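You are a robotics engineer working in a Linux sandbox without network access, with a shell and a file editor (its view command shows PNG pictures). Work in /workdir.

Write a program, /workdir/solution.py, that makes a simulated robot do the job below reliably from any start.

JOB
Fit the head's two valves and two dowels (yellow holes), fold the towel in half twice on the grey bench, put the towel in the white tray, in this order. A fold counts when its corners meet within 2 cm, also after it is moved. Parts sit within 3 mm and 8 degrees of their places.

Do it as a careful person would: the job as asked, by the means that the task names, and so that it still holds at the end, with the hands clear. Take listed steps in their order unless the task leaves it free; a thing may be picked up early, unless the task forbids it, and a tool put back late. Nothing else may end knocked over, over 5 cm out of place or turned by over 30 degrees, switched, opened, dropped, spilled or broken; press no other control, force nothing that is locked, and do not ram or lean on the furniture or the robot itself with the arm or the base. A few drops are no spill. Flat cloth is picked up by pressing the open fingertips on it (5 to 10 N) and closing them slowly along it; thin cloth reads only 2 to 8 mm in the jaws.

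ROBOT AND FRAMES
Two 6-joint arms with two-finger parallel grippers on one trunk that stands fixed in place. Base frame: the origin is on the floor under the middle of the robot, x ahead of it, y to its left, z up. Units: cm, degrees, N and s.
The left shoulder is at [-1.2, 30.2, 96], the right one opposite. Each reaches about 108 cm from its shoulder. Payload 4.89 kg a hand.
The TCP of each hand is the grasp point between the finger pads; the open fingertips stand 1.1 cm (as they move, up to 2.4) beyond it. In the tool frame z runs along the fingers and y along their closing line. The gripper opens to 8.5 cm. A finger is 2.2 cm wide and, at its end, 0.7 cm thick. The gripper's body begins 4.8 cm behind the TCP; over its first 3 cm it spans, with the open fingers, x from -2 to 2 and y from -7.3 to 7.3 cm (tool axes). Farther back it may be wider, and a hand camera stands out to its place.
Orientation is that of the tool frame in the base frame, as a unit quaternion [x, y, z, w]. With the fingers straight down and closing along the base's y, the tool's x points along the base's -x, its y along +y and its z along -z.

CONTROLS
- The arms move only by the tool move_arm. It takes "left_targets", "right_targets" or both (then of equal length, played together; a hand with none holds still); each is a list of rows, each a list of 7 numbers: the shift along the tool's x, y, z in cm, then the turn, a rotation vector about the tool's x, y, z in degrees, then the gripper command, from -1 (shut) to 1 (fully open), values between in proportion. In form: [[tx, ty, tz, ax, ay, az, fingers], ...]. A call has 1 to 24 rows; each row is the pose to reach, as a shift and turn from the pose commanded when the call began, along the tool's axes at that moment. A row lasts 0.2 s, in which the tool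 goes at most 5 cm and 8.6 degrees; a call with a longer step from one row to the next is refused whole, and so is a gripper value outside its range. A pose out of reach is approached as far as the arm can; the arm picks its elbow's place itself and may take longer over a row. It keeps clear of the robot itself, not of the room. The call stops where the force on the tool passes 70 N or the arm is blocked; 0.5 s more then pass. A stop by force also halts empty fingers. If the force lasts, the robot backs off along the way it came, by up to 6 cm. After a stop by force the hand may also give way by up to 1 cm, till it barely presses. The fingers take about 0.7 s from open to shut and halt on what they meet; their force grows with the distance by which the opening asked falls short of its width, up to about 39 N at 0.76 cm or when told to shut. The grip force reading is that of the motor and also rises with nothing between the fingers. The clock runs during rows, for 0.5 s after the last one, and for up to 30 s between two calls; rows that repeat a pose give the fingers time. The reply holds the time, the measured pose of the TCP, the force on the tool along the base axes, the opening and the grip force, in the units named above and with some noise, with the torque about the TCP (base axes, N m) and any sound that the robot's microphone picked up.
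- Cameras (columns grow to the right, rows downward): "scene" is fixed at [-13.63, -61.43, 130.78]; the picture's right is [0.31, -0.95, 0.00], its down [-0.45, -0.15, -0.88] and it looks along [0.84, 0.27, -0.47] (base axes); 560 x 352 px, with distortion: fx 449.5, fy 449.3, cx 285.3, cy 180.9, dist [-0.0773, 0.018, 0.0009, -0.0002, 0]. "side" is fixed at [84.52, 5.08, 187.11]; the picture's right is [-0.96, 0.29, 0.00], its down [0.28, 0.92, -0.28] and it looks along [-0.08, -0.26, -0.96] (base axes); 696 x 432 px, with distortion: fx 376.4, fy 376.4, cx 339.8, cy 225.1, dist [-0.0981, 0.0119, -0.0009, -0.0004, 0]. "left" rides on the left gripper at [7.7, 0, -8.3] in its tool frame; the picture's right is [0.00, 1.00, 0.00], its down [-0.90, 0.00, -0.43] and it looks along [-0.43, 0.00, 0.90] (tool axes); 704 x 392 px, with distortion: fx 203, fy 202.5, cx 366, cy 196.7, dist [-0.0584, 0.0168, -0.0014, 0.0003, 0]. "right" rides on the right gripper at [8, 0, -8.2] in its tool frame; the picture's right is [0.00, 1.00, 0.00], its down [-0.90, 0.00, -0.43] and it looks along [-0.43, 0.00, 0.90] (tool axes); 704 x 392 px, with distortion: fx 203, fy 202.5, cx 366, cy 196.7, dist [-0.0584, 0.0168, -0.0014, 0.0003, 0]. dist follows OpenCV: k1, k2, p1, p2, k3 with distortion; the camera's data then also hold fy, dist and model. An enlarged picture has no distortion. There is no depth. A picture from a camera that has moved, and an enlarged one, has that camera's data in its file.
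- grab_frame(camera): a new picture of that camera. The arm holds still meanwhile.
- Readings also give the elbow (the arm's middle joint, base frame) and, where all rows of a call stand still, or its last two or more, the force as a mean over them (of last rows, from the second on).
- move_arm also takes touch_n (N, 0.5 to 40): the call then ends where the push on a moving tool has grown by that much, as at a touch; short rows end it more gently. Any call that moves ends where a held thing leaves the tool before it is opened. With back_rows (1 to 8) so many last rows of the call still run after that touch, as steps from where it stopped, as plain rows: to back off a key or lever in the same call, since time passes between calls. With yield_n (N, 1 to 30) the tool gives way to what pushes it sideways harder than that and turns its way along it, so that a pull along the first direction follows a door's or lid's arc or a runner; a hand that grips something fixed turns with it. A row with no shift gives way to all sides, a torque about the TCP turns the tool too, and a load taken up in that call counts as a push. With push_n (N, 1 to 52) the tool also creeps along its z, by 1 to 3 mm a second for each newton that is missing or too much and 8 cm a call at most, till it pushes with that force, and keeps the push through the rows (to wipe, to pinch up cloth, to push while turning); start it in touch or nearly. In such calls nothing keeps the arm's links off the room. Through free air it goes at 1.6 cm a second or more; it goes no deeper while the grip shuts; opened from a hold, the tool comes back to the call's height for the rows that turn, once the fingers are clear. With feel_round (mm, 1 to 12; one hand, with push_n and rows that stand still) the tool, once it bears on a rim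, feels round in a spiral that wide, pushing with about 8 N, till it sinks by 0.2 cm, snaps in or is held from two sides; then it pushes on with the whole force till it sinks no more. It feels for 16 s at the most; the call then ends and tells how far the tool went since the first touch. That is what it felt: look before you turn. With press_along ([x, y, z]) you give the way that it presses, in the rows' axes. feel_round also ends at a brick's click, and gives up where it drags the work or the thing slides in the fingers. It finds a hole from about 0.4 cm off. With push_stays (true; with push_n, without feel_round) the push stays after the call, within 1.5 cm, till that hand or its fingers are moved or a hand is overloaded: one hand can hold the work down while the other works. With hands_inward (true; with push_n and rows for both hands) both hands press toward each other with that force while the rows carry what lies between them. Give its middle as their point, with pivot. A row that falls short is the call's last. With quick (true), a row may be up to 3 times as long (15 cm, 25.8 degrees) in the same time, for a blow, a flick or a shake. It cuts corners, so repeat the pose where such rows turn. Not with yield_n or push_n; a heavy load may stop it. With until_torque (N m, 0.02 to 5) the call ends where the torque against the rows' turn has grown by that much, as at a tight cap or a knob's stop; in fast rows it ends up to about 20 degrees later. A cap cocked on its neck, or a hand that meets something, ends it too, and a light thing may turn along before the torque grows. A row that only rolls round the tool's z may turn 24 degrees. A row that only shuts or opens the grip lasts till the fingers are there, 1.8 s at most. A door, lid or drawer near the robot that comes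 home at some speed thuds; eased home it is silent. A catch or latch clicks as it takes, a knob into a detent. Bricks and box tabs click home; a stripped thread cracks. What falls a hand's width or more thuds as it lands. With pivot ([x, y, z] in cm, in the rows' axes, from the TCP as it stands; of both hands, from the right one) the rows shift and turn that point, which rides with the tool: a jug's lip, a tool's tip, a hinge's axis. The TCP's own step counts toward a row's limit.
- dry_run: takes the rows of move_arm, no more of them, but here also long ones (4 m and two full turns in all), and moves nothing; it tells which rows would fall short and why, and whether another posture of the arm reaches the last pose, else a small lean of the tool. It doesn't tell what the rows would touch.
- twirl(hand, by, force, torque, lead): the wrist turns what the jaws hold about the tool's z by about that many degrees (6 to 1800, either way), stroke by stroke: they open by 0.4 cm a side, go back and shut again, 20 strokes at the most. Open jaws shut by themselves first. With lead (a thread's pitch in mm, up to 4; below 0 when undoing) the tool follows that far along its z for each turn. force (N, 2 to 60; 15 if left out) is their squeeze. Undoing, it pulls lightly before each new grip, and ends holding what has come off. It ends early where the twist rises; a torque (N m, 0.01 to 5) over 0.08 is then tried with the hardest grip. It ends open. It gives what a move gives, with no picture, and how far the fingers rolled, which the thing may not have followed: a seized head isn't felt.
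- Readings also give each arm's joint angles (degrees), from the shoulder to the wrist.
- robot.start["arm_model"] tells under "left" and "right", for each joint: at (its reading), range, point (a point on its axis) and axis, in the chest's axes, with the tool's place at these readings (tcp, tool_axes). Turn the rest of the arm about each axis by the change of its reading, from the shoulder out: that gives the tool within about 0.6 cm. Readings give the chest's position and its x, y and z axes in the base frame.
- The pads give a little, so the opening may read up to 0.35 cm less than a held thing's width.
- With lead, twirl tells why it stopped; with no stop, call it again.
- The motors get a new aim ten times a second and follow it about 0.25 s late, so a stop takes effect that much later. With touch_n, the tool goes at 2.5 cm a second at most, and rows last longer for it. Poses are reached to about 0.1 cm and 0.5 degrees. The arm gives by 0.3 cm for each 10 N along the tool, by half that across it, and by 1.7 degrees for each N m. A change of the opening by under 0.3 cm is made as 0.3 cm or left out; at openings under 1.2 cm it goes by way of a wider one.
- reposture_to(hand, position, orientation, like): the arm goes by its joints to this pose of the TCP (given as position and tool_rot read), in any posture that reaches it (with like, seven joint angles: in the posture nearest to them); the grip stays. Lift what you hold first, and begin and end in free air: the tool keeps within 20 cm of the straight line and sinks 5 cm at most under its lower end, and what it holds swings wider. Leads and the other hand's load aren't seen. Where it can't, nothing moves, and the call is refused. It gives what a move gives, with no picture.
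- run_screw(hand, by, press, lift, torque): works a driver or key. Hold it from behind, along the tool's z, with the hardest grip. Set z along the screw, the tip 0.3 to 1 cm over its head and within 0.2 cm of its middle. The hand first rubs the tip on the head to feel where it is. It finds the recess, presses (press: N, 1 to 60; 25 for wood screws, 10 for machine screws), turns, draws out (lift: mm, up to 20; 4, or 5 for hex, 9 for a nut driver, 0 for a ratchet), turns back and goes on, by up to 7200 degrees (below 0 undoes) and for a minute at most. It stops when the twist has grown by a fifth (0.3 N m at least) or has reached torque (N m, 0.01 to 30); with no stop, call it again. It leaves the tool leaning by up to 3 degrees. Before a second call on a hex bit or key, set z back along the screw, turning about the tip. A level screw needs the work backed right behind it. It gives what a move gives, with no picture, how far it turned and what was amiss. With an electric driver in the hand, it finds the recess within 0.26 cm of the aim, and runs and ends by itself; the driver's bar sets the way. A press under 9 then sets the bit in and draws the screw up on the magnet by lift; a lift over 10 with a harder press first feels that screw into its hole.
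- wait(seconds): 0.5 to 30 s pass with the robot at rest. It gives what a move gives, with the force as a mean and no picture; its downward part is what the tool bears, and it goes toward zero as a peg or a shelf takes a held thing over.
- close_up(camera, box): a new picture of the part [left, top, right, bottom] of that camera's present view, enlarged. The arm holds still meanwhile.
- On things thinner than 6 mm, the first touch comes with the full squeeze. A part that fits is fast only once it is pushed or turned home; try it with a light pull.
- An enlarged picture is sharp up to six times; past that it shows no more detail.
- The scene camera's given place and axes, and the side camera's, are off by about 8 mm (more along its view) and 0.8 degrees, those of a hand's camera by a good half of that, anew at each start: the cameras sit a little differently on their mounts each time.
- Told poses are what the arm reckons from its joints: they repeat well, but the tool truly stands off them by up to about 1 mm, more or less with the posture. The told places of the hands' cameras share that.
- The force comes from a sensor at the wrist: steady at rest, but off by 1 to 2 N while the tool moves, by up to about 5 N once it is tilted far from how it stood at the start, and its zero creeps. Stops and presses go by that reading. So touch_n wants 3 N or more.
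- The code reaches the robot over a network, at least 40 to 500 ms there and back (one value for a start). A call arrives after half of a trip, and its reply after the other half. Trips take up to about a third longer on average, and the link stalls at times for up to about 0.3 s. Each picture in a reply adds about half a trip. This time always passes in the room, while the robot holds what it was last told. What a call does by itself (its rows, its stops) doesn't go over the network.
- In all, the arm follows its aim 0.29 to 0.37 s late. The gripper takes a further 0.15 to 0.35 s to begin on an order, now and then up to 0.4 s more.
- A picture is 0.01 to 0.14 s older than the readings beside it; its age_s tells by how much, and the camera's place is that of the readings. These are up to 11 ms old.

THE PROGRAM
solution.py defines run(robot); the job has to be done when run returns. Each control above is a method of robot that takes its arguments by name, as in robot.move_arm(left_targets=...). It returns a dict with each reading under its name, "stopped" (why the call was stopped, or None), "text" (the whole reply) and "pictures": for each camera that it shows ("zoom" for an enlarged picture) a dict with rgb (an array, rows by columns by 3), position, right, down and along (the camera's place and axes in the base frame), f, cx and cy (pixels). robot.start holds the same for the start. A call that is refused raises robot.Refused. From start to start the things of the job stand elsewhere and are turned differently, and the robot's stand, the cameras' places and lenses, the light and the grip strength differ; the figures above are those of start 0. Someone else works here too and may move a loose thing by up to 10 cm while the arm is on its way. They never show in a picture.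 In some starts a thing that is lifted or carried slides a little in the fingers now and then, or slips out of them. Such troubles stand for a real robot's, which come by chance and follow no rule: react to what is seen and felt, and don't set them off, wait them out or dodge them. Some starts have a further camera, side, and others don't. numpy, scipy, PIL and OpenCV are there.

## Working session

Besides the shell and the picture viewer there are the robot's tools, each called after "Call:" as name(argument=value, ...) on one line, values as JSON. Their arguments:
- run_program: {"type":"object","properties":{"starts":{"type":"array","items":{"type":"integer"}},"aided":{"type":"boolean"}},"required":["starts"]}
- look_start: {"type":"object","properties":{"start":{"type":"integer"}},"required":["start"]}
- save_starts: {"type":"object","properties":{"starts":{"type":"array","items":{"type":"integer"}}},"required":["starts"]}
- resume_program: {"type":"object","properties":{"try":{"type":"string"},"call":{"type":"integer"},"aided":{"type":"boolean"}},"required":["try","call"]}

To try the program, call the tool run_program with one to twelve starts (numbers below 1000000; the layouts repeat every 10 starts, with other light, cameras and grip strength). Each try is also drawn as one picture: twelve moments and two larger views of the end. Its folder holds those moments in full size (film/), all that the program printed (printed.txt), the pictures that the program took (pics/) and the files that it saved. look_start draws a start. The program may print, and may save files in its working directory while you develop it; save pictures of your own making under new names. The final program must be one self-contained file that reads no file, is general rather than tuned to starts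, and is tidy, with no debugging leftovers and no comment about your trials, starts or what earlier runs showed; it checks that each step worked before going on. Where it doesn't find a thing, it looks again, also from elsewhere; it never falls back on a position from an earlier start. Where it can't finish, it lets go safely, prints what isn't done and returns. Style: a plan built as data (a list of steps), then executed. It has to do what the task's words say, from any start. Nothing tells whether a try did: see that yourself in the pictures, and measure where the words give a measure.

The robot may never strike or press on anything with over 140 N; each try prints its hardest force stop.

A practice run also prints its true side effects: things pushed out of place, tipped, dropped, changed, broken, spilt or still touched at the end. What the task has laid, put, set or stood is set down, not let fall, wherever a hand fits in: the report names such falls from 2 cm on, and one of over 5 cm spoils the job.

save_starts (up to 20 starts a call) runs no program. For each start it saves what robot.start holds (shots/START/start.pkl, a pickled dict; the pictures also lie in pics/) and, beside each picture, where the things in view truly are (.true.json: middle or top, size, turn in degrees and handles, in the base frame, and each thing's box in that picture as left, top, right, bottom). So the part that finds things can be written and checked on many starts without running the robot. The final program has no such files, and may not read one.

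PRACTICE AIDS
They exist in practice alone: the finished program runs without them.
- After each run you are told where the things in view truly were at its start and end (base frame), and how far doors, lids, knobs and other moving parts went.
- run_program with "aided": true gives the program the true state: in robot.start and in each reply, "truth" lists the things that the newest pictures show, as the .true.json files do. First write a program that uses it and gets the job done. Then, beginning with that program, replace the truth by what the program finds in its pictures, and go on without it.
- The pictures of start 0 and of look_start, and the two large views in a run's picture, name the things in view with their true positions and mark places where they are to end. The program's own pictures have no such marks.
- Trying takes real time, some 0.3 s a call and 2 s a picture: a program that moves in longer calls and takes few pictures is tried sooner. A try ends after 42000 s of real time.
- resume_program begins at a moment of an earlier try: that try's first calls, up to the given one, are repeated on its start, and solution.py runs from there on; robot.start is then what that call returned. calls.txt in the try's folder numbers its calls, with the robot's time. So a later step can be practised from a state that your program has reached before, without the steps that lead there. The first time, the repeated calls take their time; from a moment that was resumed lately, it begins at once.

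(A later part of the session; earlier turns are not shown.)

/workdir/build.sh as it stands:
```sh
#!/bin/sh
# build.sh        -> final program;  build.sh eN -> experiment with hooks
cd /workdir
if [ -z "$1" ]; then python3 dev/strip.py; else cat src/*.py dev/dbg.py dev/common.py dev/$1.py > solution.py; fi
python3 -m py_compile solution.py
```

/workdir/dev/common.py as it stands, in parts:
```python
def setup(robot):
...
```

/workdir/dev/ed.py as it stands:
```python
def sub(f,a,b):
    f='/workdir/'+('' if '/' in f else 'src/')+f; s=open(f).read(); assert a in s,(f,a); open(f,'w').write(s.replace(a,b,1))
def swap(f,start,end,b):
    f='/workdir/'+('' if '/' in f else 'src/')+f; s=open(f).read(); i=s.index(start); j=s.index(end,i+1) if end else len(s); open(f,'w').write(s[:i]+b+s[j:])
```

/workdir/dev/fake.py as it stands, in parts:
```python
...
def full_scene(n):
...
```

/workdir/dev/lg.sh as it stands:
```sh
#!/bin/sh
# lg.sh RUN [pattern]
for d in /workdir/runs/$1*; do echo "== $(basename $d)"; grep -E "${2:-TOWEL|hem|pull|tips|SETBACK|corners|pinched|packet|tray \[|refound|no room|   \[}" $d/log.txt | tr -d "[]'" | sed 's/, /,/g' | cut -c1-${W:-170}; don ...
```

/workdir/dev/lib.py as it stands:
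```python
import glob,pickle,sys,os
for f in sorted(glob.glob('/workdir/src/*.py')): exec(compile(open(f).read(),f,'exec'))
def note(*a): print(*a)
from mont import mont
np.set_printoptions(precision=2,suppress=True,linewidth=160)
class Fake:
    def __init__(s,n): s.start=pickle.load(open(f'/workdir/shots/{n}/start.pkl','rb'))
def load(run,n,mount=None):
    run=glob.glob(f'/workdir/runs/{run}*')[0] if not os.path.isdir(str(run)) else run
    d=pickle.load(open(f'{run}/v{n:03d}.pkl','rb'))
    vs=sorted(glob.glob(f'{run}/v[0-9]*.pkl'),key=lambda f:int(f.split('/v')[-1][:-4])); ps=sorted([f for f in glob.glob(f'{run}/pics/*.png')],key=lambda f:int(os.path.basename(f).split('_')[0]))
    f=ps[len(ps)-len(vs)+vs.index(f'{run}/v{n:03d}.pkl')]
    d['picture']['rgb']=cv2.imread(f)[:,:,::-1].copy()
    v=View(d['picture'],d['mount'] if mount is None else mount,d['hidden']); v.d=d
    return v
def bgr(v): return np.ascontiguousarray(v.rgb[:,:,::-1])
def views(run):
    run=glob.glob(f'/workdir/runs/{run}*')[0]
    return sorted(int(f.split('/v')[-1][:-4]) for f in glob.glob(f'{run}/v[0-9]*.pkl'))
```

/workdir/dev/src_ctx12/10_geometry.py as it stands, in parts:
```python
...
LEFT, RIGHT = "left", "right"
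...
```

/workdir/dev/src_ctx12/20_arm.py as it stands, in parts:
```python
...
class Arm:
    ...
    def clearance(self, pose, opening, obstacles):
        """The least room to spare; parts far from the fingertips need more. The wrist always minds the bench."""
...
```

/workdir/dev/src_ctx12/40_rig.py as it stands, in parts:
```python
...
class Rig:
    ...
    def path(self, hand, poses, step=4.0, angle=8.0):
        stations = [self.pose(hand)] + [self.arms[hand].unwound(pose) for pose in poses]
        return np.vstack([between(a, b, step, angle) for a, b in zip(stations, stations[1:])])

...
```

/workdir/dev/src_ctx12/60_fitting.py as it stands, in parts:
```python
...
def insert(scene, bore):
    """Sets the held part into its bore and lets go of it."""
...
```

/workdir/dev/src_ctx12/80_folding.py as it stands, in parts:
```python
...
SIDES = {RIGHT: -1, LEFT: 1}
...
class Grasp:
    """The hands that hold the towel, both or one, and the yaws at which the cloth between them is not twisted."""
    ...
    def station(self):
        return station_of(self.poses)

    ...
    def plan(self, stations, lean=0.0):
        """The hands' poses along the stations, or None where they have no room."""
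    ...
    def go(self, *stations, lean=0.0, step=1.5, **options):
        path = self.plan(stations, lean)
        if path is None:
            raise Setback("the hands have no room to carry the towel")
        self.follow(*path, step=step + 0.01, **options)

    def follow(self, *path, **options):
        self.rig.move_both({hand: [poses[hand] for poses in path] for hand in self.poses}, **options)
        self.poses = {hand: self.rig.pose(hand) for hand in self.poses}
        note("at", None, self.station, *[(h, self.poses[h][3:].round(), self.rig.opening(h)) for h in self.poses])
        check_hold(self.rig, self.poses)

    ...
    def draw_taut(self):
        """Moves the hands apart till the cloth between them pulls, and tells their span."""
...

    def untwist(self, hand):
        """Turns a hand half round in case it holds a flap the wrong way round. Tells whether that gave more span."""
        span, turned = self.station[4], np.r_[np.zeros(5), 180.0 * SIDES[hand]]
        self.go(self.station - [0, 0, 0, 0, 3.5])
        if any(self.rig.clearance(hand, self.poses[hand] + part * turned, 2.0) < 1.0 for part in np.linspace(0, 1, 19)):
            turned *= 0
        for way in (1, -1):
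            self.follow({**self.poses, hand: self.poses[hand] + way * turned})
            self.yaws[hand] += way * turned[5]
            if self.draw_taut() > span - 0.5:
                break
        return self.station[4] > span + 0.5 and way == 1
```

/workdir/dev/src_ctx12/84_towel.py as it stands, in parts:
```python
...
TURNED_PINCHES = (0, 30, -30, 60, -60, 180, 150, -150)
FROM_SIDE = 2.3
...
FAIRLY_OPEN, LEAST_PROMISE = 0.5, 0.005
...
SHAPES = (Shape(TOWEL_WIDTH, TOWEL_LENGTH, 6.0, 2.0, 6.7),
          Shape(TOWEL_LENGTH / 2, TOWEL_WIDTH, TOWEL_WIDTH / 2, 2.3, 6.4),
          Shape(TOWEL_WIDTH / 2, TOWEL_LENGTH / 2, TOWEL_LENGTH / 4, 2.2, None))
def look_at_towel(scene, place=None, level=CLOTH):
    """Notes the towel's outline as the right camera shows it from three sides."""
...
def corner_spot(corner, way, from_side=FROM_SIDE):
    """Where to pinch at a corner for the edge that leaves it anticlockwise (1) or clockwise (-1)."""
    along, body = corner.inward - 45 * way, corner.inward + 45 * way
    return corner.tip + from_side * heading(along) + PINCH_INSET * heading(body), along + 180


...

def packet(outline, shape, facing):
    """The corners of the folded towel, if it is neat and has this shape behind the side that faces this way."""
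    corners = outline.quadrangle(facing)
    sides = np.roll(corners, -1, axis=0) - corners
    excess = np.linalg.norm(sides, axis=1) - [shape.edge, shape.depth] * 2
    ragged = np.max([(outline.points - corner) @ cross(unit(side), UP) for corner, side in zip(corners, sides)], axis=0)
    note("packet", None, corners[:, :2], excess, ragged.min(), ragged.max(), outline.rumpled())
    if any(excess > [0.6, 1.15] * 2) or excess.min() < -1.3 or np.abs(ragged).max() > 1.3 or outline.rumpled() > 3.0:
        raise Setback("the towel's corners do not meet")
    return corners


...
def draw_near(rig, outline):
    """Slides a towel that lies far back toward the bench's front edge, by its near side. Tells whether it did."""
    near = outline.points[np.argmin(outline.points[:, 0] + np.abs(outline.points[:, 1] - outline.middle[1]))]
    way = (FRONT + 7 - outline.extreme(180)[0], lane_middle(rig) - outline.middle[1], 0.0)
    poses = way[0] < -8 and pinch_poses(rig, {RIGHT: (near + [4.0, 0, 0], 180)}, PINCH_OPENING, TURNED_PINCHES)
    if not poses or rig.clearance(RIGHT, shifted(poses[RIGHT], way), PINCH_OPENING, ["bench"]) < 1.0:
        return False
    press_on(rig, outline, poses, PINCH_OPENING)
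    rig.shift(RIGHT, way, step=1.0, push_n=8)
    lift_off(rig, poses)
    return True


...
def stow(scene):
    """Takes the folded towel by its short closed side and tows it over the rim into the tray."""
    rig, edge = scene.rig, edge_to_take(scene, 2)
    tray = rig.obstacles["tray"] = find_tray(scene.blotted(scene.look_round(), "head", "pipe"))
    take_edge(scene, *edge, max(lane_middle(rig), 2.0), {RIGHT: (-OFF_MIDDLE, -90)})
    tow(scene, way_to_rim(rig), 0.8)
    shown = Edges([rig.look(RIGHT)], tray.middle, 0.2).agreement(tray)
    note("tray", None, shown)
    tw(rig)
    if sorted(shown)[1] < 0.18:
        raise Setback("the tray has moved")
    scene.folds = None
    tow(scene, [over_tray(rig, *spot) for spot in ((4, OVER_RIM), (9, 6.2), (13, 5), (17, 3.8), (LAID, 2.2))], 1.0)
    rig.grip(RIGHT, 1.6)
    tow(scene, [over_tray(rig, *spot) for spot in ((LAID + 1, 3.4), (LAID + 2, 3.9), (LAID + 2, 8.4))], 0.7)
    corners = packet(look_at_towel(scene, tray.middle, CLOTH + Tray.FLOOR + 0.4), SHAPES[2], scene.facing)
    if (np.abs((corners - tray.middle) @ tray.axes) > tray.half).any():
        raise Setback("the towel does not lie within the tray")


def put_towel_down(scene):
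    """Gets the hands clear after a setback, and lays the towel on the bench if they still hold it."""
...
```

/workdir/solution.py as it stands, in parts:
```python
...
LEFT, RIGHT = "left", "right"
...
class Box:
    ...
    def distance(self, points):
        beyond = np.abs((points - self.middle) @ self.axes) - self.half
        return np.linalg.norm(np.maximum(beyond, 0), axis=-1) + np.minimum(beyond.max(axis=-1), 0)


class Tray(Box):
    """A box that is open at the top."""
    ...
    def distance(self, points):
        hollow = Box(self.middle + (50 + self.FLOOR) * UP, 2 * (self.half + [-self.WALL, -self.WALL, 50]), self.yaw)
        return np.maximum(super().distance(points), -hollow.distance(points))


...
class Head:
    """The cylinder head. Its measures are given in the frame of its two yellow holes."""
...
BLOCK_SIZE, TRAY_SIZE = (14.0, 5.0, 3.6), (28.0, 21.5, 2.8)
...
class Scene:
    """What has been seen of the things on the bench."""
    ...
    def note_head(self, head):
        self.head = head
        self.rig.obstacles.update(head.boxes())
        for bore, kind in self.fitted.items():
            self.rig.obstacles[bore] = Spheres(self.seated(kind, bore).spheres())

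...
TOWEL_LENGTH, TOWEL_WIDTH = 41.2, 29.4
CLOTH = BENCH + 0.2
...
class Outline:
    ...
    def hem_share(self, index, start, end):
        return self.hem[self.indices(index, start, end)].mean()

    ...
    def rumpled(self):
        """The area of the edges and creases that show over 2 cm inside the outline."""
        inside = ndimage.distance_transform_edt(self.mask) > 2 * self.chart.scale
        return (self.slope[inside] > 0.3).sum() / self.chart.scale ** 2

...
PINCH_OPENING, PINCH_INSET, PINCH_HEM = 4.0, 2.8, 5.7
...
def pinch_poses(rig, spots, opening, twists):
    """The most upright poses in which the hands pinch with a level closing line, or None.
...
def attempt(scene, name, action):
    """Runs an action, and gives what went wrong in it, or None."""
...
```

```bash
cd /workdir && awk '$4=="close_up" && $1>300{printf "%s ",$1}' runs/100_start205/calls.txt; echo; cat > dev/p1.py <<'E'
from ed import *
f='84_towel.py'
sub(f,'def packet(outline, shape, facing):','def packet(outline, shape, facing, leeway=1.0):')
sub(f,'''    if any(excess > [0.6, 1.15] * 2) or excess.min() < -1.3 or np.abs(ragged).max() > 1.3 or outline.rumpled() > 3.0:
''','''    faults = np.r_[excess / [0.6, 1.15, 0.6, 1.15], -excess / 1.3, np.abs(ragged) / 1.3, outline.rumpled() / 3.0]
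    if faults.max() > leeway:
''')
sub(f,'''    corners = packet(look_at_towel(scene, tray.middle, CLOTH + Tray.FLOOR + 0.4), SHAPES[2], scene.facing)
''','''    corners = packet(look_at_towel(scene, tray.middle, CLOTH + Tray.FLOOR + 0.4), SHAPES[2], scene.facing, 2.0)
''')
sub(f,'''    poses = way[0] < -8 and pinch_poses(rig, {RIGHT: (near + [4.0, 0, 0], 180)}, PINCH_OPENING, TURNED_PINCHES)
    if not poses''','''    spot = near + [4.0, 0, 0]
    if way[0] > -8 or rig.obstacles["tray"].distance(np.linspace(spot, spot + way, 20)).min() < PINCH_OPENING:
        return False
    poses = pinch_poses(rig, {RIGHT: (spot, 180)}, PINCH_OPENING, TURNED_PINCHES)
    if not poses''')
E
cd dev && python3 p1.py; cd ..; cat > dev/e49.py <<'E'
# flap experiments: append INSETS=[...]
def corner_spots(outline, corner, other, way):
    missing = (TOWEL_WIDTH - outline.run(corner, other, way)) * (outline.openness > FAIRLY_OPEN)
    ends = ((corner, way), (other, -way))
    folded = np.array([(1.01 - outline.hem_share(end.index, 0, -15 * along)) ** 2 for end, along in ends])
    flaps = missing * folded / folded.sum()
    insets = np.clip(flaps - FROM_SIDE, FROM_SIDE, 4.2)
    if INSETS: insets = np.where((flaps>2.5)&(flaps<5.5), INSETS[0], insets)
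    return [corner_spot(*end, inset) for end, inset in zip(ends, insets)]
def run(robot):
    rig=setup(robot); rig.obstacles={}; scene=Scene(rig)
    rig.mounts[RIGHT]=np.array([0.49,0.14,-0.58,0.28,0.33,-0.23]); scene.note_head(Head(np.array([[70.55,-51.32,83.03],[77.97,-46.09,83.03]])))
    rig.obstacles['tray']=Tray((95.9,-47.5,74.4),TRAY_SIZE,-90)
    look_at_towel(scene,(78,-9))
    for k in range(COUNT):
        scene.spreads=0
        if attempt(scene,'spread',spread) is None: break
        put_towel_down(scene)
E
./build.sh e49; echo "INSETS=[3.3];COUNT=3" >> solution.py
```

```text
325 327 329 359 361 363 391 393 395 425 427 429 460 462 464 492 494 496 560 562 564 594 596 598 630 632 634 667 669 671 699 701 703 738 740 742 771 773 775 802 804 806 836 838 840 866 868 870 896 898 900 913 915 917 919 921 923 924 926 928 930 955 957 959 972 974 976 978 980 982 983 985 987 989 1018 1020 1022 1050 1052 1054 1082 1084 1086 1119 1121 1123 1158 1160 1162 1191 1193 1195 1197 1199 1201 1203 1205 1207 1208 1233 1235 1237 1255 1257 1259 1261 1263 1265 1266 1268 1270 1272 1296 1298 1300 1319 1321 1323 1336 1338 1340 1342 1344 1346 1347 1349 1351 1353 1383 1385 1387 1406 1408 1410 1430 1432 1434 
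```

Call:
resume_program(try="100_start205", call=429, aided=true)

```text
start 205: the program ran to its end; ended at 1092 s after 124 calls; force stops 0; side effects: none; picture: runs/101_start205/film.png
truly, at the start (base frame, cm): scraped cylinder head middle [75.7, -48.3, 78.0], turned -90.0 degrees; big lapped valve middle [60.9, -47.3, 73.8], turned -162.0 degrees; small lapped valve middle [92.4, -68.5, 73.7], turned -175.0 degrees; dowel sleeve middle [64.6, -63.1, 77.6], turned -101.0 degrees; dowel sleeve middle [63.9, -66.5, 77.6], turned -101.0 degrees; towel middle [83.0, -3.6, 74.7], its own corners [[80.9, -6.7, 73.1], [88.9, -13.1, 75.4], [98.5, -2.0, 73.2], [74.7, 9.6, 73.1]], 31% lying open; grey bench top [83.4, -28.8, 73.0], turned -90.0 degrees; white tray top [95.9, -47.5, 73.4], turned -90.0 degrees; valve block middle [69.0, -65.7, 75.2], turned -101.0 degrees
truly, at the end (base frame, cm): scraped cylinder head middle [75.5, -48.3, 78.0], turned -90.0 degrees; big lapped valve middle [75.5, -48.8, 77.8], turned 66.0 degrees; small lapped valve middle [72.5, -48.7, 77.7], turned -37.0 degrees; dowel sleeve middle [70.4, -51.3, 83.2], turned 131.0 degrees; dowel sleeve middle [77.8, -46.0, 83.2], turned -165.0 degrees; towel middle [83.4, -10.3, 73.4], its own corners [[92.7, 2.8, 73.3], [91.2, -16.3, 73.4], [64.9, -16.6, 73.1], [64.6, 4.0, 73.1]], 68% lying open; grey bench top [83.4, -28.8, 73.0], turned -90.0 degrees; white tray top [95.9, -47.5, 73.4], turned -90.0 degrees
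spread: the towel's near edge does not lie flat
spread: the towel's near edge does not lie flat
spread: the towel's near edge does not lie flat
```

```bash
cd /workdir; dev/lg.sh 101 "pinched|pull|corners|SETBACK|spots" 
```

```text
== 101_start205
7 845s spots {right: 69.39,-18.52,73.2,269.91,left: 68.41,0.83,73.2,92.77} {right: 69.39,-18.52,73.2,0.01,5.0,89.91,left: 68.41,0.83,73.2,-0.48,9.99,-87.23}
15 871s pinched right,73.3,0.3,0.6,6.7,0.43 left,73.28,-0.8,0.1,6.7,0.25
24 887s pull 20.18
43 921s corners 0.76 63.19,-21.14,43,28.5,99.93,-21.77,126,2.0,101.37,2.79,-141,4.5,63.84,3.86,-45,28.75
43 921s SETBACK Setback("the towels near edge does not lie flat") 
44 923s spots {right: 66.1,-17.93,73.2,268.16,left: 66.63,1.54,73.2,89.7} {right: 66.1,-17.93,73.2,-0.0,-0.0,88.16,left: 66.63,1.54,73.2,0.0,0.0,-90.3}
52 951s pinched right,73.25,0.5,0.3,7.1,0.36 left,73.16,0.5,-0.7,6.1,0.29
59 965s pull 20.0
78 999s corners 0.72 64.8,-21.5,45,28.75,97.95,-21.39,128,2.0,99.75,4.13,-136,29.0,64.18,3.65,-45,28.25
78 999s SETBACK Setback("the towels near edge does not lie flat") 
79 1000s spots {right: 67.6,-18.2,73.2,270.0,left: 66.97,1.34,73.2,89.85} {right: 67.6,-18.2,73.2,-0.0,-0.0,90.0,left: 66.97,1.34,73.2,0.0,0.0,-90.15}
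87 1029s pinched right,73.23,0.8,1.4,6.3,0.29 left,73.14,1.1,-1.2,5.5,0.25
92 1041s pull 22.41
97 1049s pull 22.41
102 1056s pull 22.44
121 1090s corners 0.68 64.55,-20.96,43,28.25,95.85,-21.12,134,2.0,99.14,3.05,-139,29.0,64.42,3.94,-41,29.25
121 1090s SETBACK Setback("the towels near edge does not lie flat") 
```

```bash
cd /workdir; ls runs | tail -2; dev/lg.sh 101 "TOWEL hanging|pull|pinched| at " | grep -v " at " ; ls runs/101_start205/pics | grep png | tr '\n' ' '; cat dev/show.py
```

```text
100_start211
101_start205
== 101_start205
15 871s pinched right,73.3,0.3,0.6,6.7,0.43 left,73.28,-0.8,0.1,6.7,0.25
24 887s pull 20.18
  TOWEL hanging 65.6,3.3,110.7,64.3,-18.1,111.3,69.0,-17.3,76.2,66.8,3.6,75.6 0.05 113.9
52 951s pinched right,73.25,0.5,0.3,7.1,0.36 left,73.16,0.5,-0.7,6.1,0.29
59 965s pull 20.0
  TOWEL hanging 67.3,2.9,75.4,64.0,-17.7,75.4,64.4,-17.9,111.0,64.6,3.2,110.9 0.06 113.9
87 1029s pinched right,73.23,0.8,1.4,6.3,0.29 left,73.14,1.1,-1.2,5.5,0.25
92 1041s pull 22.41
97 1049s pull 22.41
102 1056s pull 22.44
  TOWEL hanging 64.1,4.2,111.9,64.0,-18.7,112.5,70.9,-17.2,76.9,65.7,4.0,75.5 0.08 114.1
480_zoom.png 481_left.png 482_right.png 485_zoom.png 487_zoom.png 489_zoom.png 494_right.png 508_scene.png 511_right.png 512_left.png 514_right.png 515_left.png 522_zoom.png 524_zoom.png 526_zoom.png 533_right.png 544_scene.png 547_right.png 548_left.png 550_right.png 551_left.png 558_zoom.png 560_zoom.png 562_zoom.png 569_right.png 588_scene.png 591_right.png 592_left.png 594_right.png 595_left.png 602_zoom.png 604_zoom.png 606_zoom.png import sys; sys.path.insert(0,'/workdir/dev')
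from lib import *
# show.py cols scale run:n,n,n run:n ...   (n=all for all)
ims=[];labs=[]
if os.path.exists('/tmp/m.png'): os.remove('/tmp/m.png')
for a in sys.argv[3:]:
    run,ns=a.split(':')
    vs=views(run)
    for n in (vs if ns=='all' else [vs[int(k)] if int(k)<0 else int(k) for k in ns.split(',')]):
        im=bgr(load(run,n))
        if os.environ.get('G'): im=(255*(im/255.)**float(os.environ['G'])).astype(np.uint8)
        ims.append(im); labs.append(f'{run}:{n}')
mont(ims,'/tmp/m.png',int(sys.argv[1]),float(sys.argv[2]),labs)
```

```bash
cd /workdir && python3 - <<'E'
import cv2,numpy as np
d='runs/101_start205/pics/'
ims=[]
for n in ('508_scene','544_scene','588_scene','511_right','547_right','591_right','524_zoom','560_zoom','604_zoom'):
    i=cv2.imread(d+n+'.png'); i=(255*(i/255.)**0.7).astype(np.uint8)
    if 'scene' in n: i=i[20:260,60:380]
    i=cv2.resize(i,(440,300)); cv2.putText(i,n,(3,14),0,0.5,(0,255,255)); ims.append(i)
cv2.imwrite('/tmp/m.png',np.vstack([np.hstack(ims[k:k+3]) for k in (0,3,6)]))
E
```

```text
(no output)
```

View /tmp/m.png

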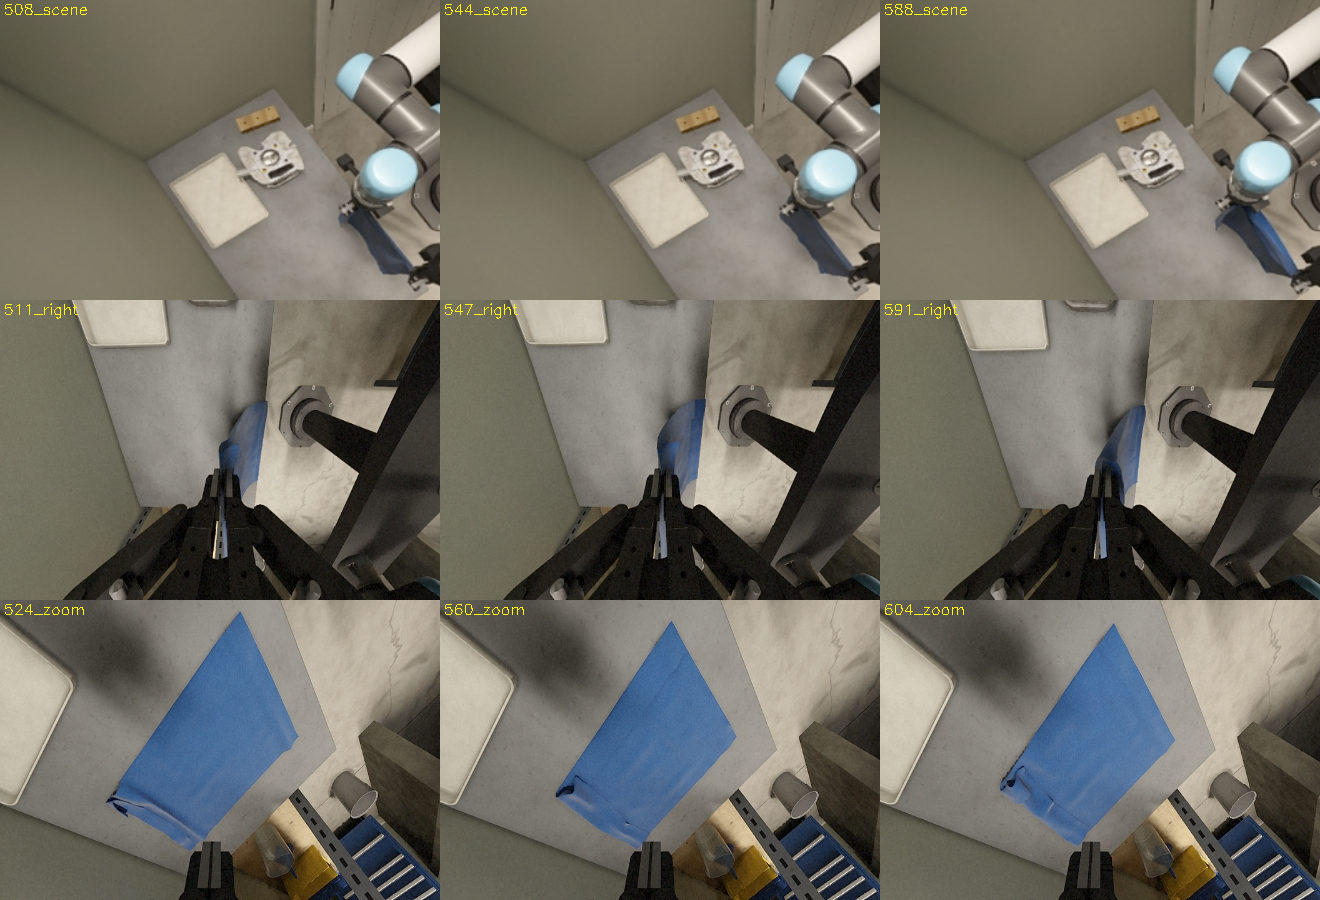

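```bash
cd /workdir && dev/lg.sh 101 "pull| at " | awk '$1>=88 && $1<=106'; grep -n "def clearance" -B1 -A14 src/20_arm.py src/40_rig.py | cut -d- -f3-; grep -n "def spheres" -A22 src/20_arm.py| cut -d- -f2-; grep -n "def unwound" -A8 src/20_arm.py| cut -d- -f2-; grep -n "def surroundings" -A10 src/40_rig.py| cut -d- -f2-
```

```text
89 1036s at 65.3,-9.05,112.53,-0.2,19.58 right,0.0,0.0,90.0,0.25 left,12.0,-5.0,-90.0,0.25
91 1040s at 65.29,-9.04,112.55,-0.3,22.41 right,0.0,1.0,90.0,0.25 left,12.0,-0.0,-90.0,0.25
92 1041s pull 22.41
93 1042s at 65.31,-9.01,112.55,-0.24,18.95 right,0.0,0.0,89.0,0.25 left,7.0,0.0,-90.0,0.25
94 1043s at 65.3,-9.02,112.55,-0.11,18.97 right,0.0,0.0,89.0,0.25 left,7.0,-0.0,-90.0,0.25
96 1048s at 65.3,-9.06,112.56,-0.35,22.41 right,0.0,1.0,90.0,0.25 left,12.0,-0.0,-90.0,0.25
97 1049s pull 22.41
98 1050s at 65.3,-9.03,112.55,-0.32,18.94 right,0.0,0.0,90.0,0.25 left,8.0,0.0,-90.0,0.25
99 1051s at 65.3,-9.04,112.56,-0.26,18.96 right,0.0,0.0,90.0,0.25 left,8.0,0.0,-90.0,0.25
101 1055s at 65.29,-9.01,112.56,-0.09,22.44 right,0.0,1.0,90.0,0.25 left,12.0,-0.0,-90.0,0.25
102 1056s pull 22.44
105 1064s at 69.31,-9.0,103.54,-0.07,21.85 right,0.0,0.0,90.0,0.25 left,24.0,-1.0,-90.0,0.25

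src/20_arm.py:124:    def clearance(self, pose, opening, obstacles):
        """The least room to spare; parts far from the fingertips need more. The wrist always minds the bench."""
        spheres = self.spheres(pose, opening)
        if spheres is None:
            return -100.0
        radii = spheres[:, 3] + np.minimum(0.025 * np.linalg.norm(spheres[:, :3] - pose[:3], axis=1), 0.6)
        over_bench = (ROOM["bench"].distance(spheres[-5:, :3]) - radii[-5:]).min() - 1.0
        return float(min(over_bench, *((thing.distance(spheres[:, :3]) - radii).min() for thing in obstacles)))


class Spheres:
    """An obstacle that is made up of spheres."""

    def __init__(self, spheres):
        self.spheres = np.asarray(spheres, float)


src/40_rig.py:131:    def clearance(self, hand, pose, opening, without=()):
        arm = self.arms[hand]
        return arm.clearance(arm.unwound(pose), opening, self.surroundings(hand, without))

    def route(self, hand, goal, opening):
        """Of some simple ways to the goal that keep clear of everything, the shortest or the safest for a load."""
        arm, things = self.arms[hand], self.surroundings(hand)
        start, goal = self.pose(hand), arm.unwound(goal)
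        margins = [np.clip(arm.clearance(pose, opening, things) - 0.2, -9.0, 2.0) for pose in (start, goal)]
        if margins[1] < -0.2:
            raise Setback(f"the {hand} hand has no room at {np.round(goal[:3])}")

        @functools.cache
        def is_clear(a, b):
            for pose in between(np.array(a), np.array(b), 2.0, 6.0)[::-1]:
115:    def spheres(self, pose, opening):
        """Spheres that cover the hand, its load and the arm, or None where the pose is out of reach."""
        solved = self.solve(pose)
        if solved is None or abs(solved[1]) > 168 or abs(pose[5] - solved[1] - solved[2]) > 120:
            return None
        hand = np.vstack([hand_spheres(round(opening, 1)), self.load])
        hand[:, :3] = pose[:3] + hand[:, :3] @ axes_of(pose).T
        return np.vstack([hand, solved[0]])

    def clearance(self, pose, opening, obstacles):
        """The least room to spare; parts far from the fingertips need more. The wrist always minds the bench."""
        spheres = self.spheres(pose, opening)
        if spheres is None:
            return -100.0
        radii = spheres[:, 3] + np.minimum(0.025 * np.linalg.norm(spheres[:, :3] - pose[:3], axis=1), 0.6)
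        over_bench = (ROOM["bench"].distance(spheres[-5:, :3]) - radii[-5:]).min() - 1.0
        return float(min(over_bench, *((thing.distance(spheres[:, :3]) - radii).min() for thing in obstacles)))


class Spheres:
    """An obstacle that is made up of spheres."""

    def __init__(self, spheres):
107:    def unwound(self, pose):
        """The same pose, with the yaw that lies within the last joint's range."""
        solved = self.solve(pose)
        if solved is None:
            return pose
        near = solved[1] + solved[2]
        return np.r_[pose[:5], near + wrap(pose[5] - near)]

    def spheres(self, pose, opening):
122:    def surroundings(self, hand, without=()):
        """All that this hand and its arm keep clear of, the other arm included."""
        things = [thing for name, thing in self.obstacles.items() if name not in without]
        other = LEFT if hand == RIGHT else RIGHT
        spheres = self.arms[other].spheres(self.pose(other), self.opening(other))
        if spheres is not None and other not in without:
            things.append(Spheres(spheres + [0, 0, 0, 0.5]))
        return things

    def clearance(self, hand, pose, opening, without=()):
        arm = self.arms[hand]
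```

```bash
cd /workdir && cat dev/fake.py; sed -n 35,106p src/20_arm.py
```

```text
import sys; sys.path.insert(0,'/workdir/dev')
from lib import *
import lib
lib.note=lambda *a:None
_s=open('/workdir/dev/common.py').read()
for l in _s.split('\n'):
    if l.startswith(('CAL=','TRAYS=')): exec(l)
def fake_scene(n):
    rig=Rig(Fake(n)); scene=Scene(rig); scene.note_head(Head(np.array(CAL[n][0])))
    return scene
def truths(n):
    T={}
    for d in sorted(glob.glob(f'/workdir/runs/091_start[89]{n}'))[:1]:
        for f in sorted(glob.glob(d+'/v0[0-2]*.pkl')):
            for t in pickle.load(open(f,'rb'))['truth'] or []: T.setdefault((t['name'],round(t['centre'][1]) if 'dowel' in t['name'] else 0,'centre' in t),t)
    return [t for t in T.values() if 'centre' in t]
def full_scene(n):
    scene=fake_scene(n); rig=scene.rig; scene.valves={}
    P=rig.P={LEFT:REST[LEFT],RIGHT:REST[RIGHT]}; rig.pose=lambda h:rig.arms[h].unwound(P[h])
    rig.obstacles['tray']=Tray((*TRAYS[n][:2],BENCH+1.4),TRAY_SIZE,TRAYS[n][2])
    for t in truths(n):
        c=np.array(t['centre'])
        if t['name']=='valve block': rig.obstacles['block']=Box((*c[:2],BENCH+1.8),BLOCK_SIZE,t['yaw']+90)
        if 'dowel' in t['name']: scene.loose.append(Part(DOWEL,c+UP,-UP))
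        if 'lapped' in t['name']:
            k=BIG_VALVE if 'big' in t['name'] else SMALL_VALVE
            p=scene.valves[k.name[:3]]=Part.lying(k,c-3.87*heading(t['yaw']+90),t['yaw']+90); scene.loose.append(p)
    return scene


BENCH = 73.0
BENCH_LOW, BENCH_HIGH = np.array([57.3, -74.5]), np.array([109.6, 16.8])
ROOM = {"bench": Box.spanning((*BENCH_LOW, 0), (*BENCH_HIGH, BENCH)),
        "side wall": Box.spanning((-50, -100, 0), (130, -75, 250)),
        "door": Box.spanning((-50, -100, 0), (41, -72.3, 250)),
        "back wall": Box.spanning((110, -100, 0), (130, 100, 250)),
        "shelf": Box.spanning((69.7, 20, 0), (115, 120, 200))}


@functools.cache
def hand_spheres(opening):
    """Spheres (x, y, z, radius) that cover the hand, in tool axes from the shut fingertips."""
    end, gap = -tip_retreat(opening), opening / 2
    spheres = [(0, 0, z, 4.6) for z in (-14, -17, -20, -23)] + [(0, 0, -28, 5.8)]
    spheres += [(-4.2, 0, -11.8, 2.6), (-4.2, 0, -13.8, 2.6), (8.2, 0.7, -12.4, 2.8), (8.2, -0.7, -12.4, 2.8)]
    for side in (-1, 1):
        spheres += [(x, side * (gap + 0.35), end - 0.35, 0.4) for x in (-0.75, 0, 0.75)]
        spheres += [(x, side * (gap + 0.65), end - z, 0.7) for x in (-0.5, 0.5) for z in (1.4, 2.4, 3.4)]
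        spheres += [(x * width, side * (gap + y), end - z, 0.7) for x in (-1, 0, 1)
                    for width, y, z in ((1.4, 0.75, 4.45), (0.7, 1.6, 4.7), (0.85, 2.5, 5.1))]
        joint = np.array([0, side * (gap + 2.1), end - 6.5, 1.75])
        knuckle = np.array([0, side * (5.4 + 0.1 * opening), -9.3 - 0.2 * opening, 1.9])
        spheres += [*np.linspace(joint, knuckle, 4), (0, side * 1.5, -9.5, 2.7)]
    return np.array(spheres, float)


class Arm:
    """Kinematics of one arm in its elbow-up, wrist-down posture."""

    def __init__(self, model, chest):
        points, axes = np.array(model["point"]), np.array(model["axis"])
        self.base = points[0] + chest
        self.offset = (points[5] - points[0]) @ axes[1]
        self.forearm_offset = (points[4] - points[0]) @ axes[1]
        self.upper = length(cross(points[3] - points[1], axes[1]))
        self.fore = length(points[4] - points[3])
        self.wrist = abs((points[6] - points[5]) @ axes[5])
        self.hand = abs((np.array(model["tcp"]) - points[5]) @ axes[6]) + TIP
        self.load = np.zeros((0, 4))

    def solve(self, pose):
        """Spheres that cover the arm's links, the roll of the last joint and the arm's bearing."""
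        axes = axes_of(pose)
        centre = pose[:3] - self.hand * axes[:, 2] - self.base
        radius = length(centre[:2])
        if radius < 25:
            return None
        aim = bearing(centre) - np.degrees(np.arcsin(self.offset / radius))
        out, side = heading(aim), heading(aim + 90)
        link = cross(side, axes[:, 2])
        if length(link) < 0.35:
            return None
        link = unit(link)
        wrist = centre + self.wrist * link - self.offset * side
        span = length(wrist)
        if not 25 < span < self.upper + self.fore - 1.0:
            return None
        along = (self.upper ** 2 - self.fore ** 2 + span ** 2) / (2 * span)
        elbow = along * wrist / span + np.sqrt(self.upper ** 2 - along ** 2) * cross(wrist / span, side)
        pitch = (np.arctan2((wrist - elbow) @ -UP, (wrist - elbow) @ out) + np.arctan2(link @ -UP, link @ -out))
        if link @ out > 0.5 or np.degrees(pitch) > 179:
            return None
        inward = np.sign(self.offset) * side
        spheres = [(*(p + self.forearm_offset * side), 5.0) for p in np.linspace(elbow, wrist, 8)]
        spheres += [(*(wrist - 0.5 * inward), 5.1), (*(wrist + 7 * inward), 5.0), (*elbow, 8.0)]
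        spheres += [(*(centre + k * link), 5.3) for k in (5.0, self.wrist + 1.5)]
        spheres = np.array(spheres) + [*self.base, 0.0]
        roll = np.degrees(np.arctan2(link @ axes[:, 1], link @ axes[:, 0]))
        return spheres, roll, aim
```

```bash
cd /workdir && cat > /tmp/t14.py <<'E'
import sys; sys.path.insert(0,'/workdir/dev')
from fake import *
sc=full_scene(5); rig=sc.rig; rig.opening=lambda h:0.25
for y in (-9,-4,0):
  for span in (17,19,21):
    P={RIGHT:np.array([65.3,y-span/2,112.55,0,0,90.]),LEFT:np.array([65.3,y+span/2,112.55,7,0,-90.])}
    rig.P.update(P)
    for h in SIDES:
        t=np.r_[np.zeros(5),180.*SIDES[h]]
        print(y,span,h,[round(rig.clearance(h,P[h]+p*t,2.0),1) for p in np.linspace(0,1,7)])
E
python3 /tmp/t14.py
```

```text
-9 17 right [2.7, 3.8, 3.0, 2.3, 3.4, -0.5, -1.6]
-9 17 left [2.7, 3.1, 4.0, 2.3, 3.0, 1.0, -1.6]
-9 19 right [4.7, 5.7, 5.0, 4.2, 5.1, 1.4, 0.4]
-9 19 left [4.7, 5.1, 5.3, 4.2, 5.0, 2.6, 0.4]
-9 21 right [6.7, 7.6, 6.9, 6.2, 6.9, 3.3, 2.4]
-9 21 left [5.3, 5.3, 5.3, 5.3, 5.3, 4.3, 2.4]
-4 17 right [2.7, 3.8, 3.0, 2.3, 3.4, -0.5, -1.6]
-4 17 left [2.7, 3.1, 4.0, 2.3, 3.0, 1.0, -1.6]
-4 19 right [4.7, 5.7, 5.0, 4.2, 5.1, 1.4, 0.4]
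-4 19 left [4.7, 5.1, 5.7, 4.2, 5.0, 2.6, 0.4]
-4 21 right [6.7, 7.6, 6.9, 6.2, 6.9, 3.3, 2.4]
-4 21 left [4.3, 6.3, 6.3, 6.2, 6.3, 4.3, 2.4]
0 17 right [2.7, 3.8, 3.0, 2.3, 3.4, -0.5, -1.6]
0 17 left [2.7, 3.1, 4.0, 2.3, 3.0, 1.0, -1.6]
0 19 right [4.7, 5.7, 5.0, 4.2, 5.1, 1.4, 0.4]
0 19 left [2.5, 5.1, 4.1, 4.2, 5.0, 2.6, 0.4]
0 21 right [6.7, 7.6, 6.9, 6.2, 6.9, 3.3, 2.4]
0 21 left [2.2, 4.6, 3.2, 4.6, 4.8, 4.0, 2.4]
```

```bash
cd /workdir && cat > dev/p1.py <<'E'
from ed import *
f='80_folding.py'
swap(f,'    def untwist(self, hand):',None,'''    def untwist(self, hand):
        """Turns a hand half round in case it holds a flap the wrong way round. Tells whether that gave more span."""
        span = self.station[4]
        self.go(self.station - [0, 0, 0, 0, 3.5])
        for way in (1, -1):
            for _ in range(2):
                self.yaws[hand] += 90 * way * SIDES[hand]
                self.go(*[self.station] * 13)
            if self.draw_taut() > span - 0.5:
                break
        return self.station[4] > span + 0.5 and way == 1


''')
E
cd dev && python3 p1.py; cd ..; cat > /tmp/t14.py <<'E'
import sys,time; sys.path.insert(0,'/workdir/dev')
from fake import *
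sc=full_scene(5); rig=sc.rig; rig.opening=lambda h:0.25
for y in (-9,0):
  for span in (12,15,19):
    for h in SIDES:
        P={RIGHT:np.array([65.3,y-span/2,112.55,0,0,90.]),LEFT:np.array([65.3,y+span/2,112.55,7,0,-90.])}
        rig.P.update(P); g=Grasp(rig,P); out=[]; t=time.time()
        p=g.plan([g.station]*3); g.poses=p[-1] if p else P
        for way in (1,1,-1,-1):
            g.yaws[h]+=90*way*SIDES[h]; p=g.plan([g.station]*13)
            if not p: out.append(None); break
            g.poses=p[-1]; out.append([g.poses[k][3:].round().astype(int).tolist() for k in SIDES])
        print(y,span,h,out[1:2],out[3:],round(time.time()-t,1))
E
python3 /tmp/t14.py
```

```text
-9 12 right [[[57, 30, -90], [6, 3, -90]]] [[[-26, 5, 90], [24, -7, -90]]] 1.1
-9 12 left [[[-34, 12, 90], [15, -17, 90]]] [[[55, 17, 90], [5, 3, -90]]] 1.1
-9 15 right [[[58, 15, -90], [7, 0, -90]]] [[[-18, 10, 90], [12, -5, -90]]] 1.2
-9 15 left [[[-35, 12, 90], [17, -5, 90]]] [[[6, 20, 90], [7, 0, -90]]] 1.1
-9 19 right [[[5, 15, -90], [7, -5, -90]]] [[[0, 0, 90], [12, -5, -90]]] 1.2
-9 19 left [[[-20, 5, 90], [22, -5, 90]]] [[[0, 0, 90], [12, -5, -90]]] 1.2
0 12 right [[[55, 32, -90], [7, 3, -90]]] [[[-23, 7, 90], [27, -7, -90]]] 1.1
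0 12 left [[[-24, 7, 90], [25, -22, 90]]] [[[56, 14, 90], [10, 3, -90]]] 1.1
0 15 right [[[67, 22, -90], [14, 5, -90]]] [[[-17, 7, 90], [24, 0, -90]]] 1.1
0 15 left [[[-31, 17, 90], [19, -5, 90]]] [[[17, 22, 90], [19, 0, -90]]] 1.1
0 19 right [[[-22, 5, -90], [24, 0, -90]]] [[[0, 0, 90], [24, 0, -90]]] 1.1
0 19 left [[[-25, 10, 90], [14, 0, 90]]] [[[0, 0, 90], [24, 0, -90]]] 1.1
```

```bash
cd /workdir && cat > dev/p1.py <<'E'
from ed import *
f='80_folding.py'
swap(f,'    def untwist(self, hand):',None,'''    def untwist(self, hand):
        """Turns a hand half round in case it holds a flap the wrong way round. Tells whether that gave more span."""
        span, yaw, turned = self.station[4], self.yaws[hand], SIDES[hand] * np.array([0, 0, 0, 0, -12, 180])
        self.go(self.station - [0, 0, 0, 0, 3.5])
        slack = self.poses
        if any(self.rig.clearance(hand, slack[hand] + share * turned, 2.0) < 1.0 for share in np.linspace(0, 1, 19)):
            turned *= 0
        for share in (1, 0):
            self.follow({**slack, hand: slack[hand] + share * turned})
            self.yaws[hand] = yaw + share * turned[5]
            if self.draw_taut() > span - 0.5:
                break
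        return self.station[4] > span + 0.5 and share == 1


''')
E
cd dev && python3 p1.py; cd ..; cat > /tmp/t14.py <<'E'
import sys; sys.path.insert(0,'/workdir/dev')
from fake import *
sc=full_scene(5); rig=sc.rig; rig.opening=lambda h:0.25
for y in (-9,0):
  for span in (16,17,18,19):
    P={RIGHT:np.array([65.3,y-span/2,112.55,0,0,90.]),LEFT:np.array([65.3,y+span/2,112.55,7,0,-90.])}
    rig.P.update(P); g=Grasp(rig,P); P=g.plan([g.station]*3)[-1]; rig.P.update(P)
    for h in SIDES:
        t=SIDES[h]*np.array([0,0,0,0,-12,180])
        print(y,span,h,P[h][3:5],[round(rig.clearance(h,P[h]+p*t,2.0),1) for p in np.linspace(0,1,7)])
E
python3 /tmp/t14.py; ./build.sh e49; echo "INSETS=[3.3];COUNT=3" >> solution.py;  awk '$4=="close_up" && $1>425{printf "%s ",$1}' runs/101_start205/calls.txt
```

```text
-9 16 right [-12.   7.] [5.2, 6.4, 4.9, 5.4, 5.6, 3.6, 4.2]
-9 16 left [12. -5.] [5.2, 5.5, 7.2, 5.5, 5.7, 6.4, 4.1]
-9 17 right [-7.  7.] [5.8, 7.5, 5.8, 6.0, 6.7, 4.4, 4.7]
-9 17 left [12. -5.] [5.8, 6.2, 7.5, 6.1, 6.6, 6.5, 4.6]
-9 18 right [0. 0.] [4.7, 6.1, 5.7, 5.3, 6.8, 3.7, 3.3]
-9 18 left [ 7. -5.] [4.7, 5.5, 5.7, 5.0, 6.1, 4.7, 3.4]
-9 19 right [0. 0.] [5.9, 7.4, 6.5, 6.4, 7.4, 4.6, 4.5]
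-9 19 left [12. -5.] [5.9, 6.6, 7.4, 6.1, 7.1, 6.1, 4.5]
0 16 right [-12.   7.] [5.7, 5.5, 4.6, 5.7, 4.6, 3.6, 4.9]
0 16 left [24.  0.] [5.7, 5.4, 6.4, 5.9, 5.4, 6.6, 4.4]
0 17 right [-12.   7.] [6.5, 6.5, 5.5, 6.5, 5.6, 4.5, 5.7]
0 17 left [24.  0.] [6.2, 6.3, 6.1, 6.7, 6.4, 6.3, 5.1]
0 18 right [-5.  0.] [5.3, 6.1, 4.8, 5.6, 4.7, 3.0, 4.1]
0 18 left [24.  0.] [5.3, 5.3, 5.7, 5.5, 5.5, 6.0, 3.9]
0 19 right [0. 0.] [5.7, 7.1, 5.6, 6.0, 5.7, 3.6, 4.4]
0 19 left [24.  0.] [5.7, 5.9, 5.4, 6.0, 6.0, 5.7, 4.2]
427 429 434 436 438 470 472 474 505 507 509 548 550 552 
```

```bash
cd /workdir && ./build.sh e49; echo "INSETS=[3.3];COUNT=5" >> solution.py
```

```text
(no output)
```

Call:
resume_program(try="100_start205", call=429, aided=true)

```text
start 205: the program ran to its end; ended at 942 s after 52 calls; force stops 0; side effects: none; picture: runs/102_start205/film.png
truly, at the start (base frame, cm): scraped cylinder head middle [75.7, -48.3, 78.0], turned -90.0 degrees; big lapped valve middle [60.9, -47.3, 73.8], turned -162.0 degrees; small lapped valve middle [92.4, -68.5, 73.7], turned -175.0 degrees; dowel sleeve middle [64.6, -63.1, 77.6], turned -101.0 degrees; dowel sleeve middle [63.9, -66.5, 77.6], turned -101.0 degrees; towel middle [83.0, -3.6, 74.7], its own corners [[80.9, -6.7, 73.1], [88.9, -13.1, 75.4], [98.5, -2.0, 73.2], [74.7, 9.6, 73.1]], 31% lying open; grey bench top [83.4, -28.8, 73.0], turned -90.0 degrees; white tray top [95.9, -47.5, 73.4], turned -90.0 degrees; valve block middle [69.0, -65.7, 75.2], turned -101.0 degrees
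truly, at the end (base frame, cm): scraped cylinder head middle [75.5, -48.3, 78.0], turned -90.0 degrees; big lapped valve middle [75.5, -48.8, 77.8], turned 66.0 degrees; small lapped valve middle [72.5, -48.7, 77.7], turned -37.0 degrees; dowel sleeve middle [70.4, -51.3, 83.2], turned 131.0 degrees; dowel sleeve middle [77.8, -46.0, 83.2], turned -165.0 degrees; towel middle [82.9, -7.9, 73.3], its own corners [[94.8, 5.9, 73.7], [99.2, -21.8, 73.1], [63.5, -22.4, 73.3], [63.5, 7.0, 73.2]], 84% lying open; grey bench top [83.4, -28.8, 73.0], turned -90.0 degrees; white tray top [95.9, -47.5, 73.4], turned -90.0 degrees
```

```bash
cd /workdir; dev/lg.sh 102 "pinched|pull|corners"; ./build.sh e49; echo "INSETS=[5.6];COUNT=4" >> solution.py
```

```text
== 102_start205
15 875s pinched right,73.28,1.1,0.3,6.8,0.32 left,73.28,0.0,-2.4,7.5,0.25
22 890s pull 22.56
28 906s pull 26.36
50 942s corners 0.84 63.57,-22.57,48,31.75,98.71,-22.23,138,2.0,99.38,6.36,-142,4.5,63.42,6.88,-42,32.25
```

Call:
resume_program(try="100_start205", call=429, aided=true)

```text
start 205: the program ran to its end; ended at 1000 s after 81 calls; force stops 0; side effects: none; picture: runs/103_start205/film.png
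truly, at the start (base frame, cm): scraped cylinder head middle [75.7, -48.3, 78.0], turned -90.0 degrees; big lapped valve middle [60.9, -47.3, 73.8], turned -162.0 degrees; small lapped valve middle [92.4, -68.5, 73.7], turned -175.0 degrees; dowel sleeve middle [64.6, -63.1, 77.6], turned -101.0 degrees; dowel sleeve middle [63.9, -66.5, 77.6], turned -101.0 degrees; towel middle [83.0, -3.6, 74.7], its own corners [[80.9, -6.7, 73.1], [88.9, -13.1, 75.4], [98.5, -2.0, 73.2], [74.7, 9.6, 73.1]], 31% lying open; grey bench top [83.4, -28.8, 73.0], turned -90.0 degrees; white tray top [95.9, -47.5, 73.4], turned -90.0 degrees; valve block middle [69.0, -65.7, 75.2], turned -101.0 degrees
truly, at the end (base frame, cm): scraped cylinder head middle [75.5, -48.3, 78.0], turned -90.0 degrees; big lapped valve middle [75.5, -48.8, 77.8], turned 66.0 degrees; small lapped valve middle [72.5, -48.7, 77.7], turned -37.0 degrees; dowel sleeve middle [70.4, -51.3, 83.2], turned 131.0 degrees; dowel sleeve middle [77.8, -46.0, 83.2], turned -165.0 degrees; towel middle [83.4, -11.7, 73.2], its own corners [[64.0, 3.4, 73.1], [63.6, -25.9, 73.1], [91.9, -24.4, 73.2], [93.1, 2.1, 73.4]], 85% lying open; grey bench top [83.4, -28.8, 73.0], turned -90.0 degrees; white tray top [95.9, -47.5, 73.4], turned -90.0 degrees
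spread: the towel's near edge does not lie flat
```

```bash
cd /workdir; dev/lg.sh 103 "pinched|pull|corners"
```

```text
== 103_start205
15 874s pinched right,73.13,0.8,0.5,6.5,0.25 left,73.36,-0.5,0.4,8.8,0.25
20 885s pull 17.3
39 919s corners 0.72 62.67,-22.19,43,28.5,98.17,-22.87,135,28.75,99.05,2.37,-141,30.0,63.24,2.73,-44,28.75
48 949s pinched right,73.19,0.3,-0.1,6.9,0.22 left,73.12,0.9,-0.8,7.3,0.25
57 965s pull 17.42
79 1000s corners 0.85 63.89,-26.29,48,32.5,97.56,-26.88,123,2.0,99.26,2.5,-135,32.75,63.92,3.5,-45,33.75
```

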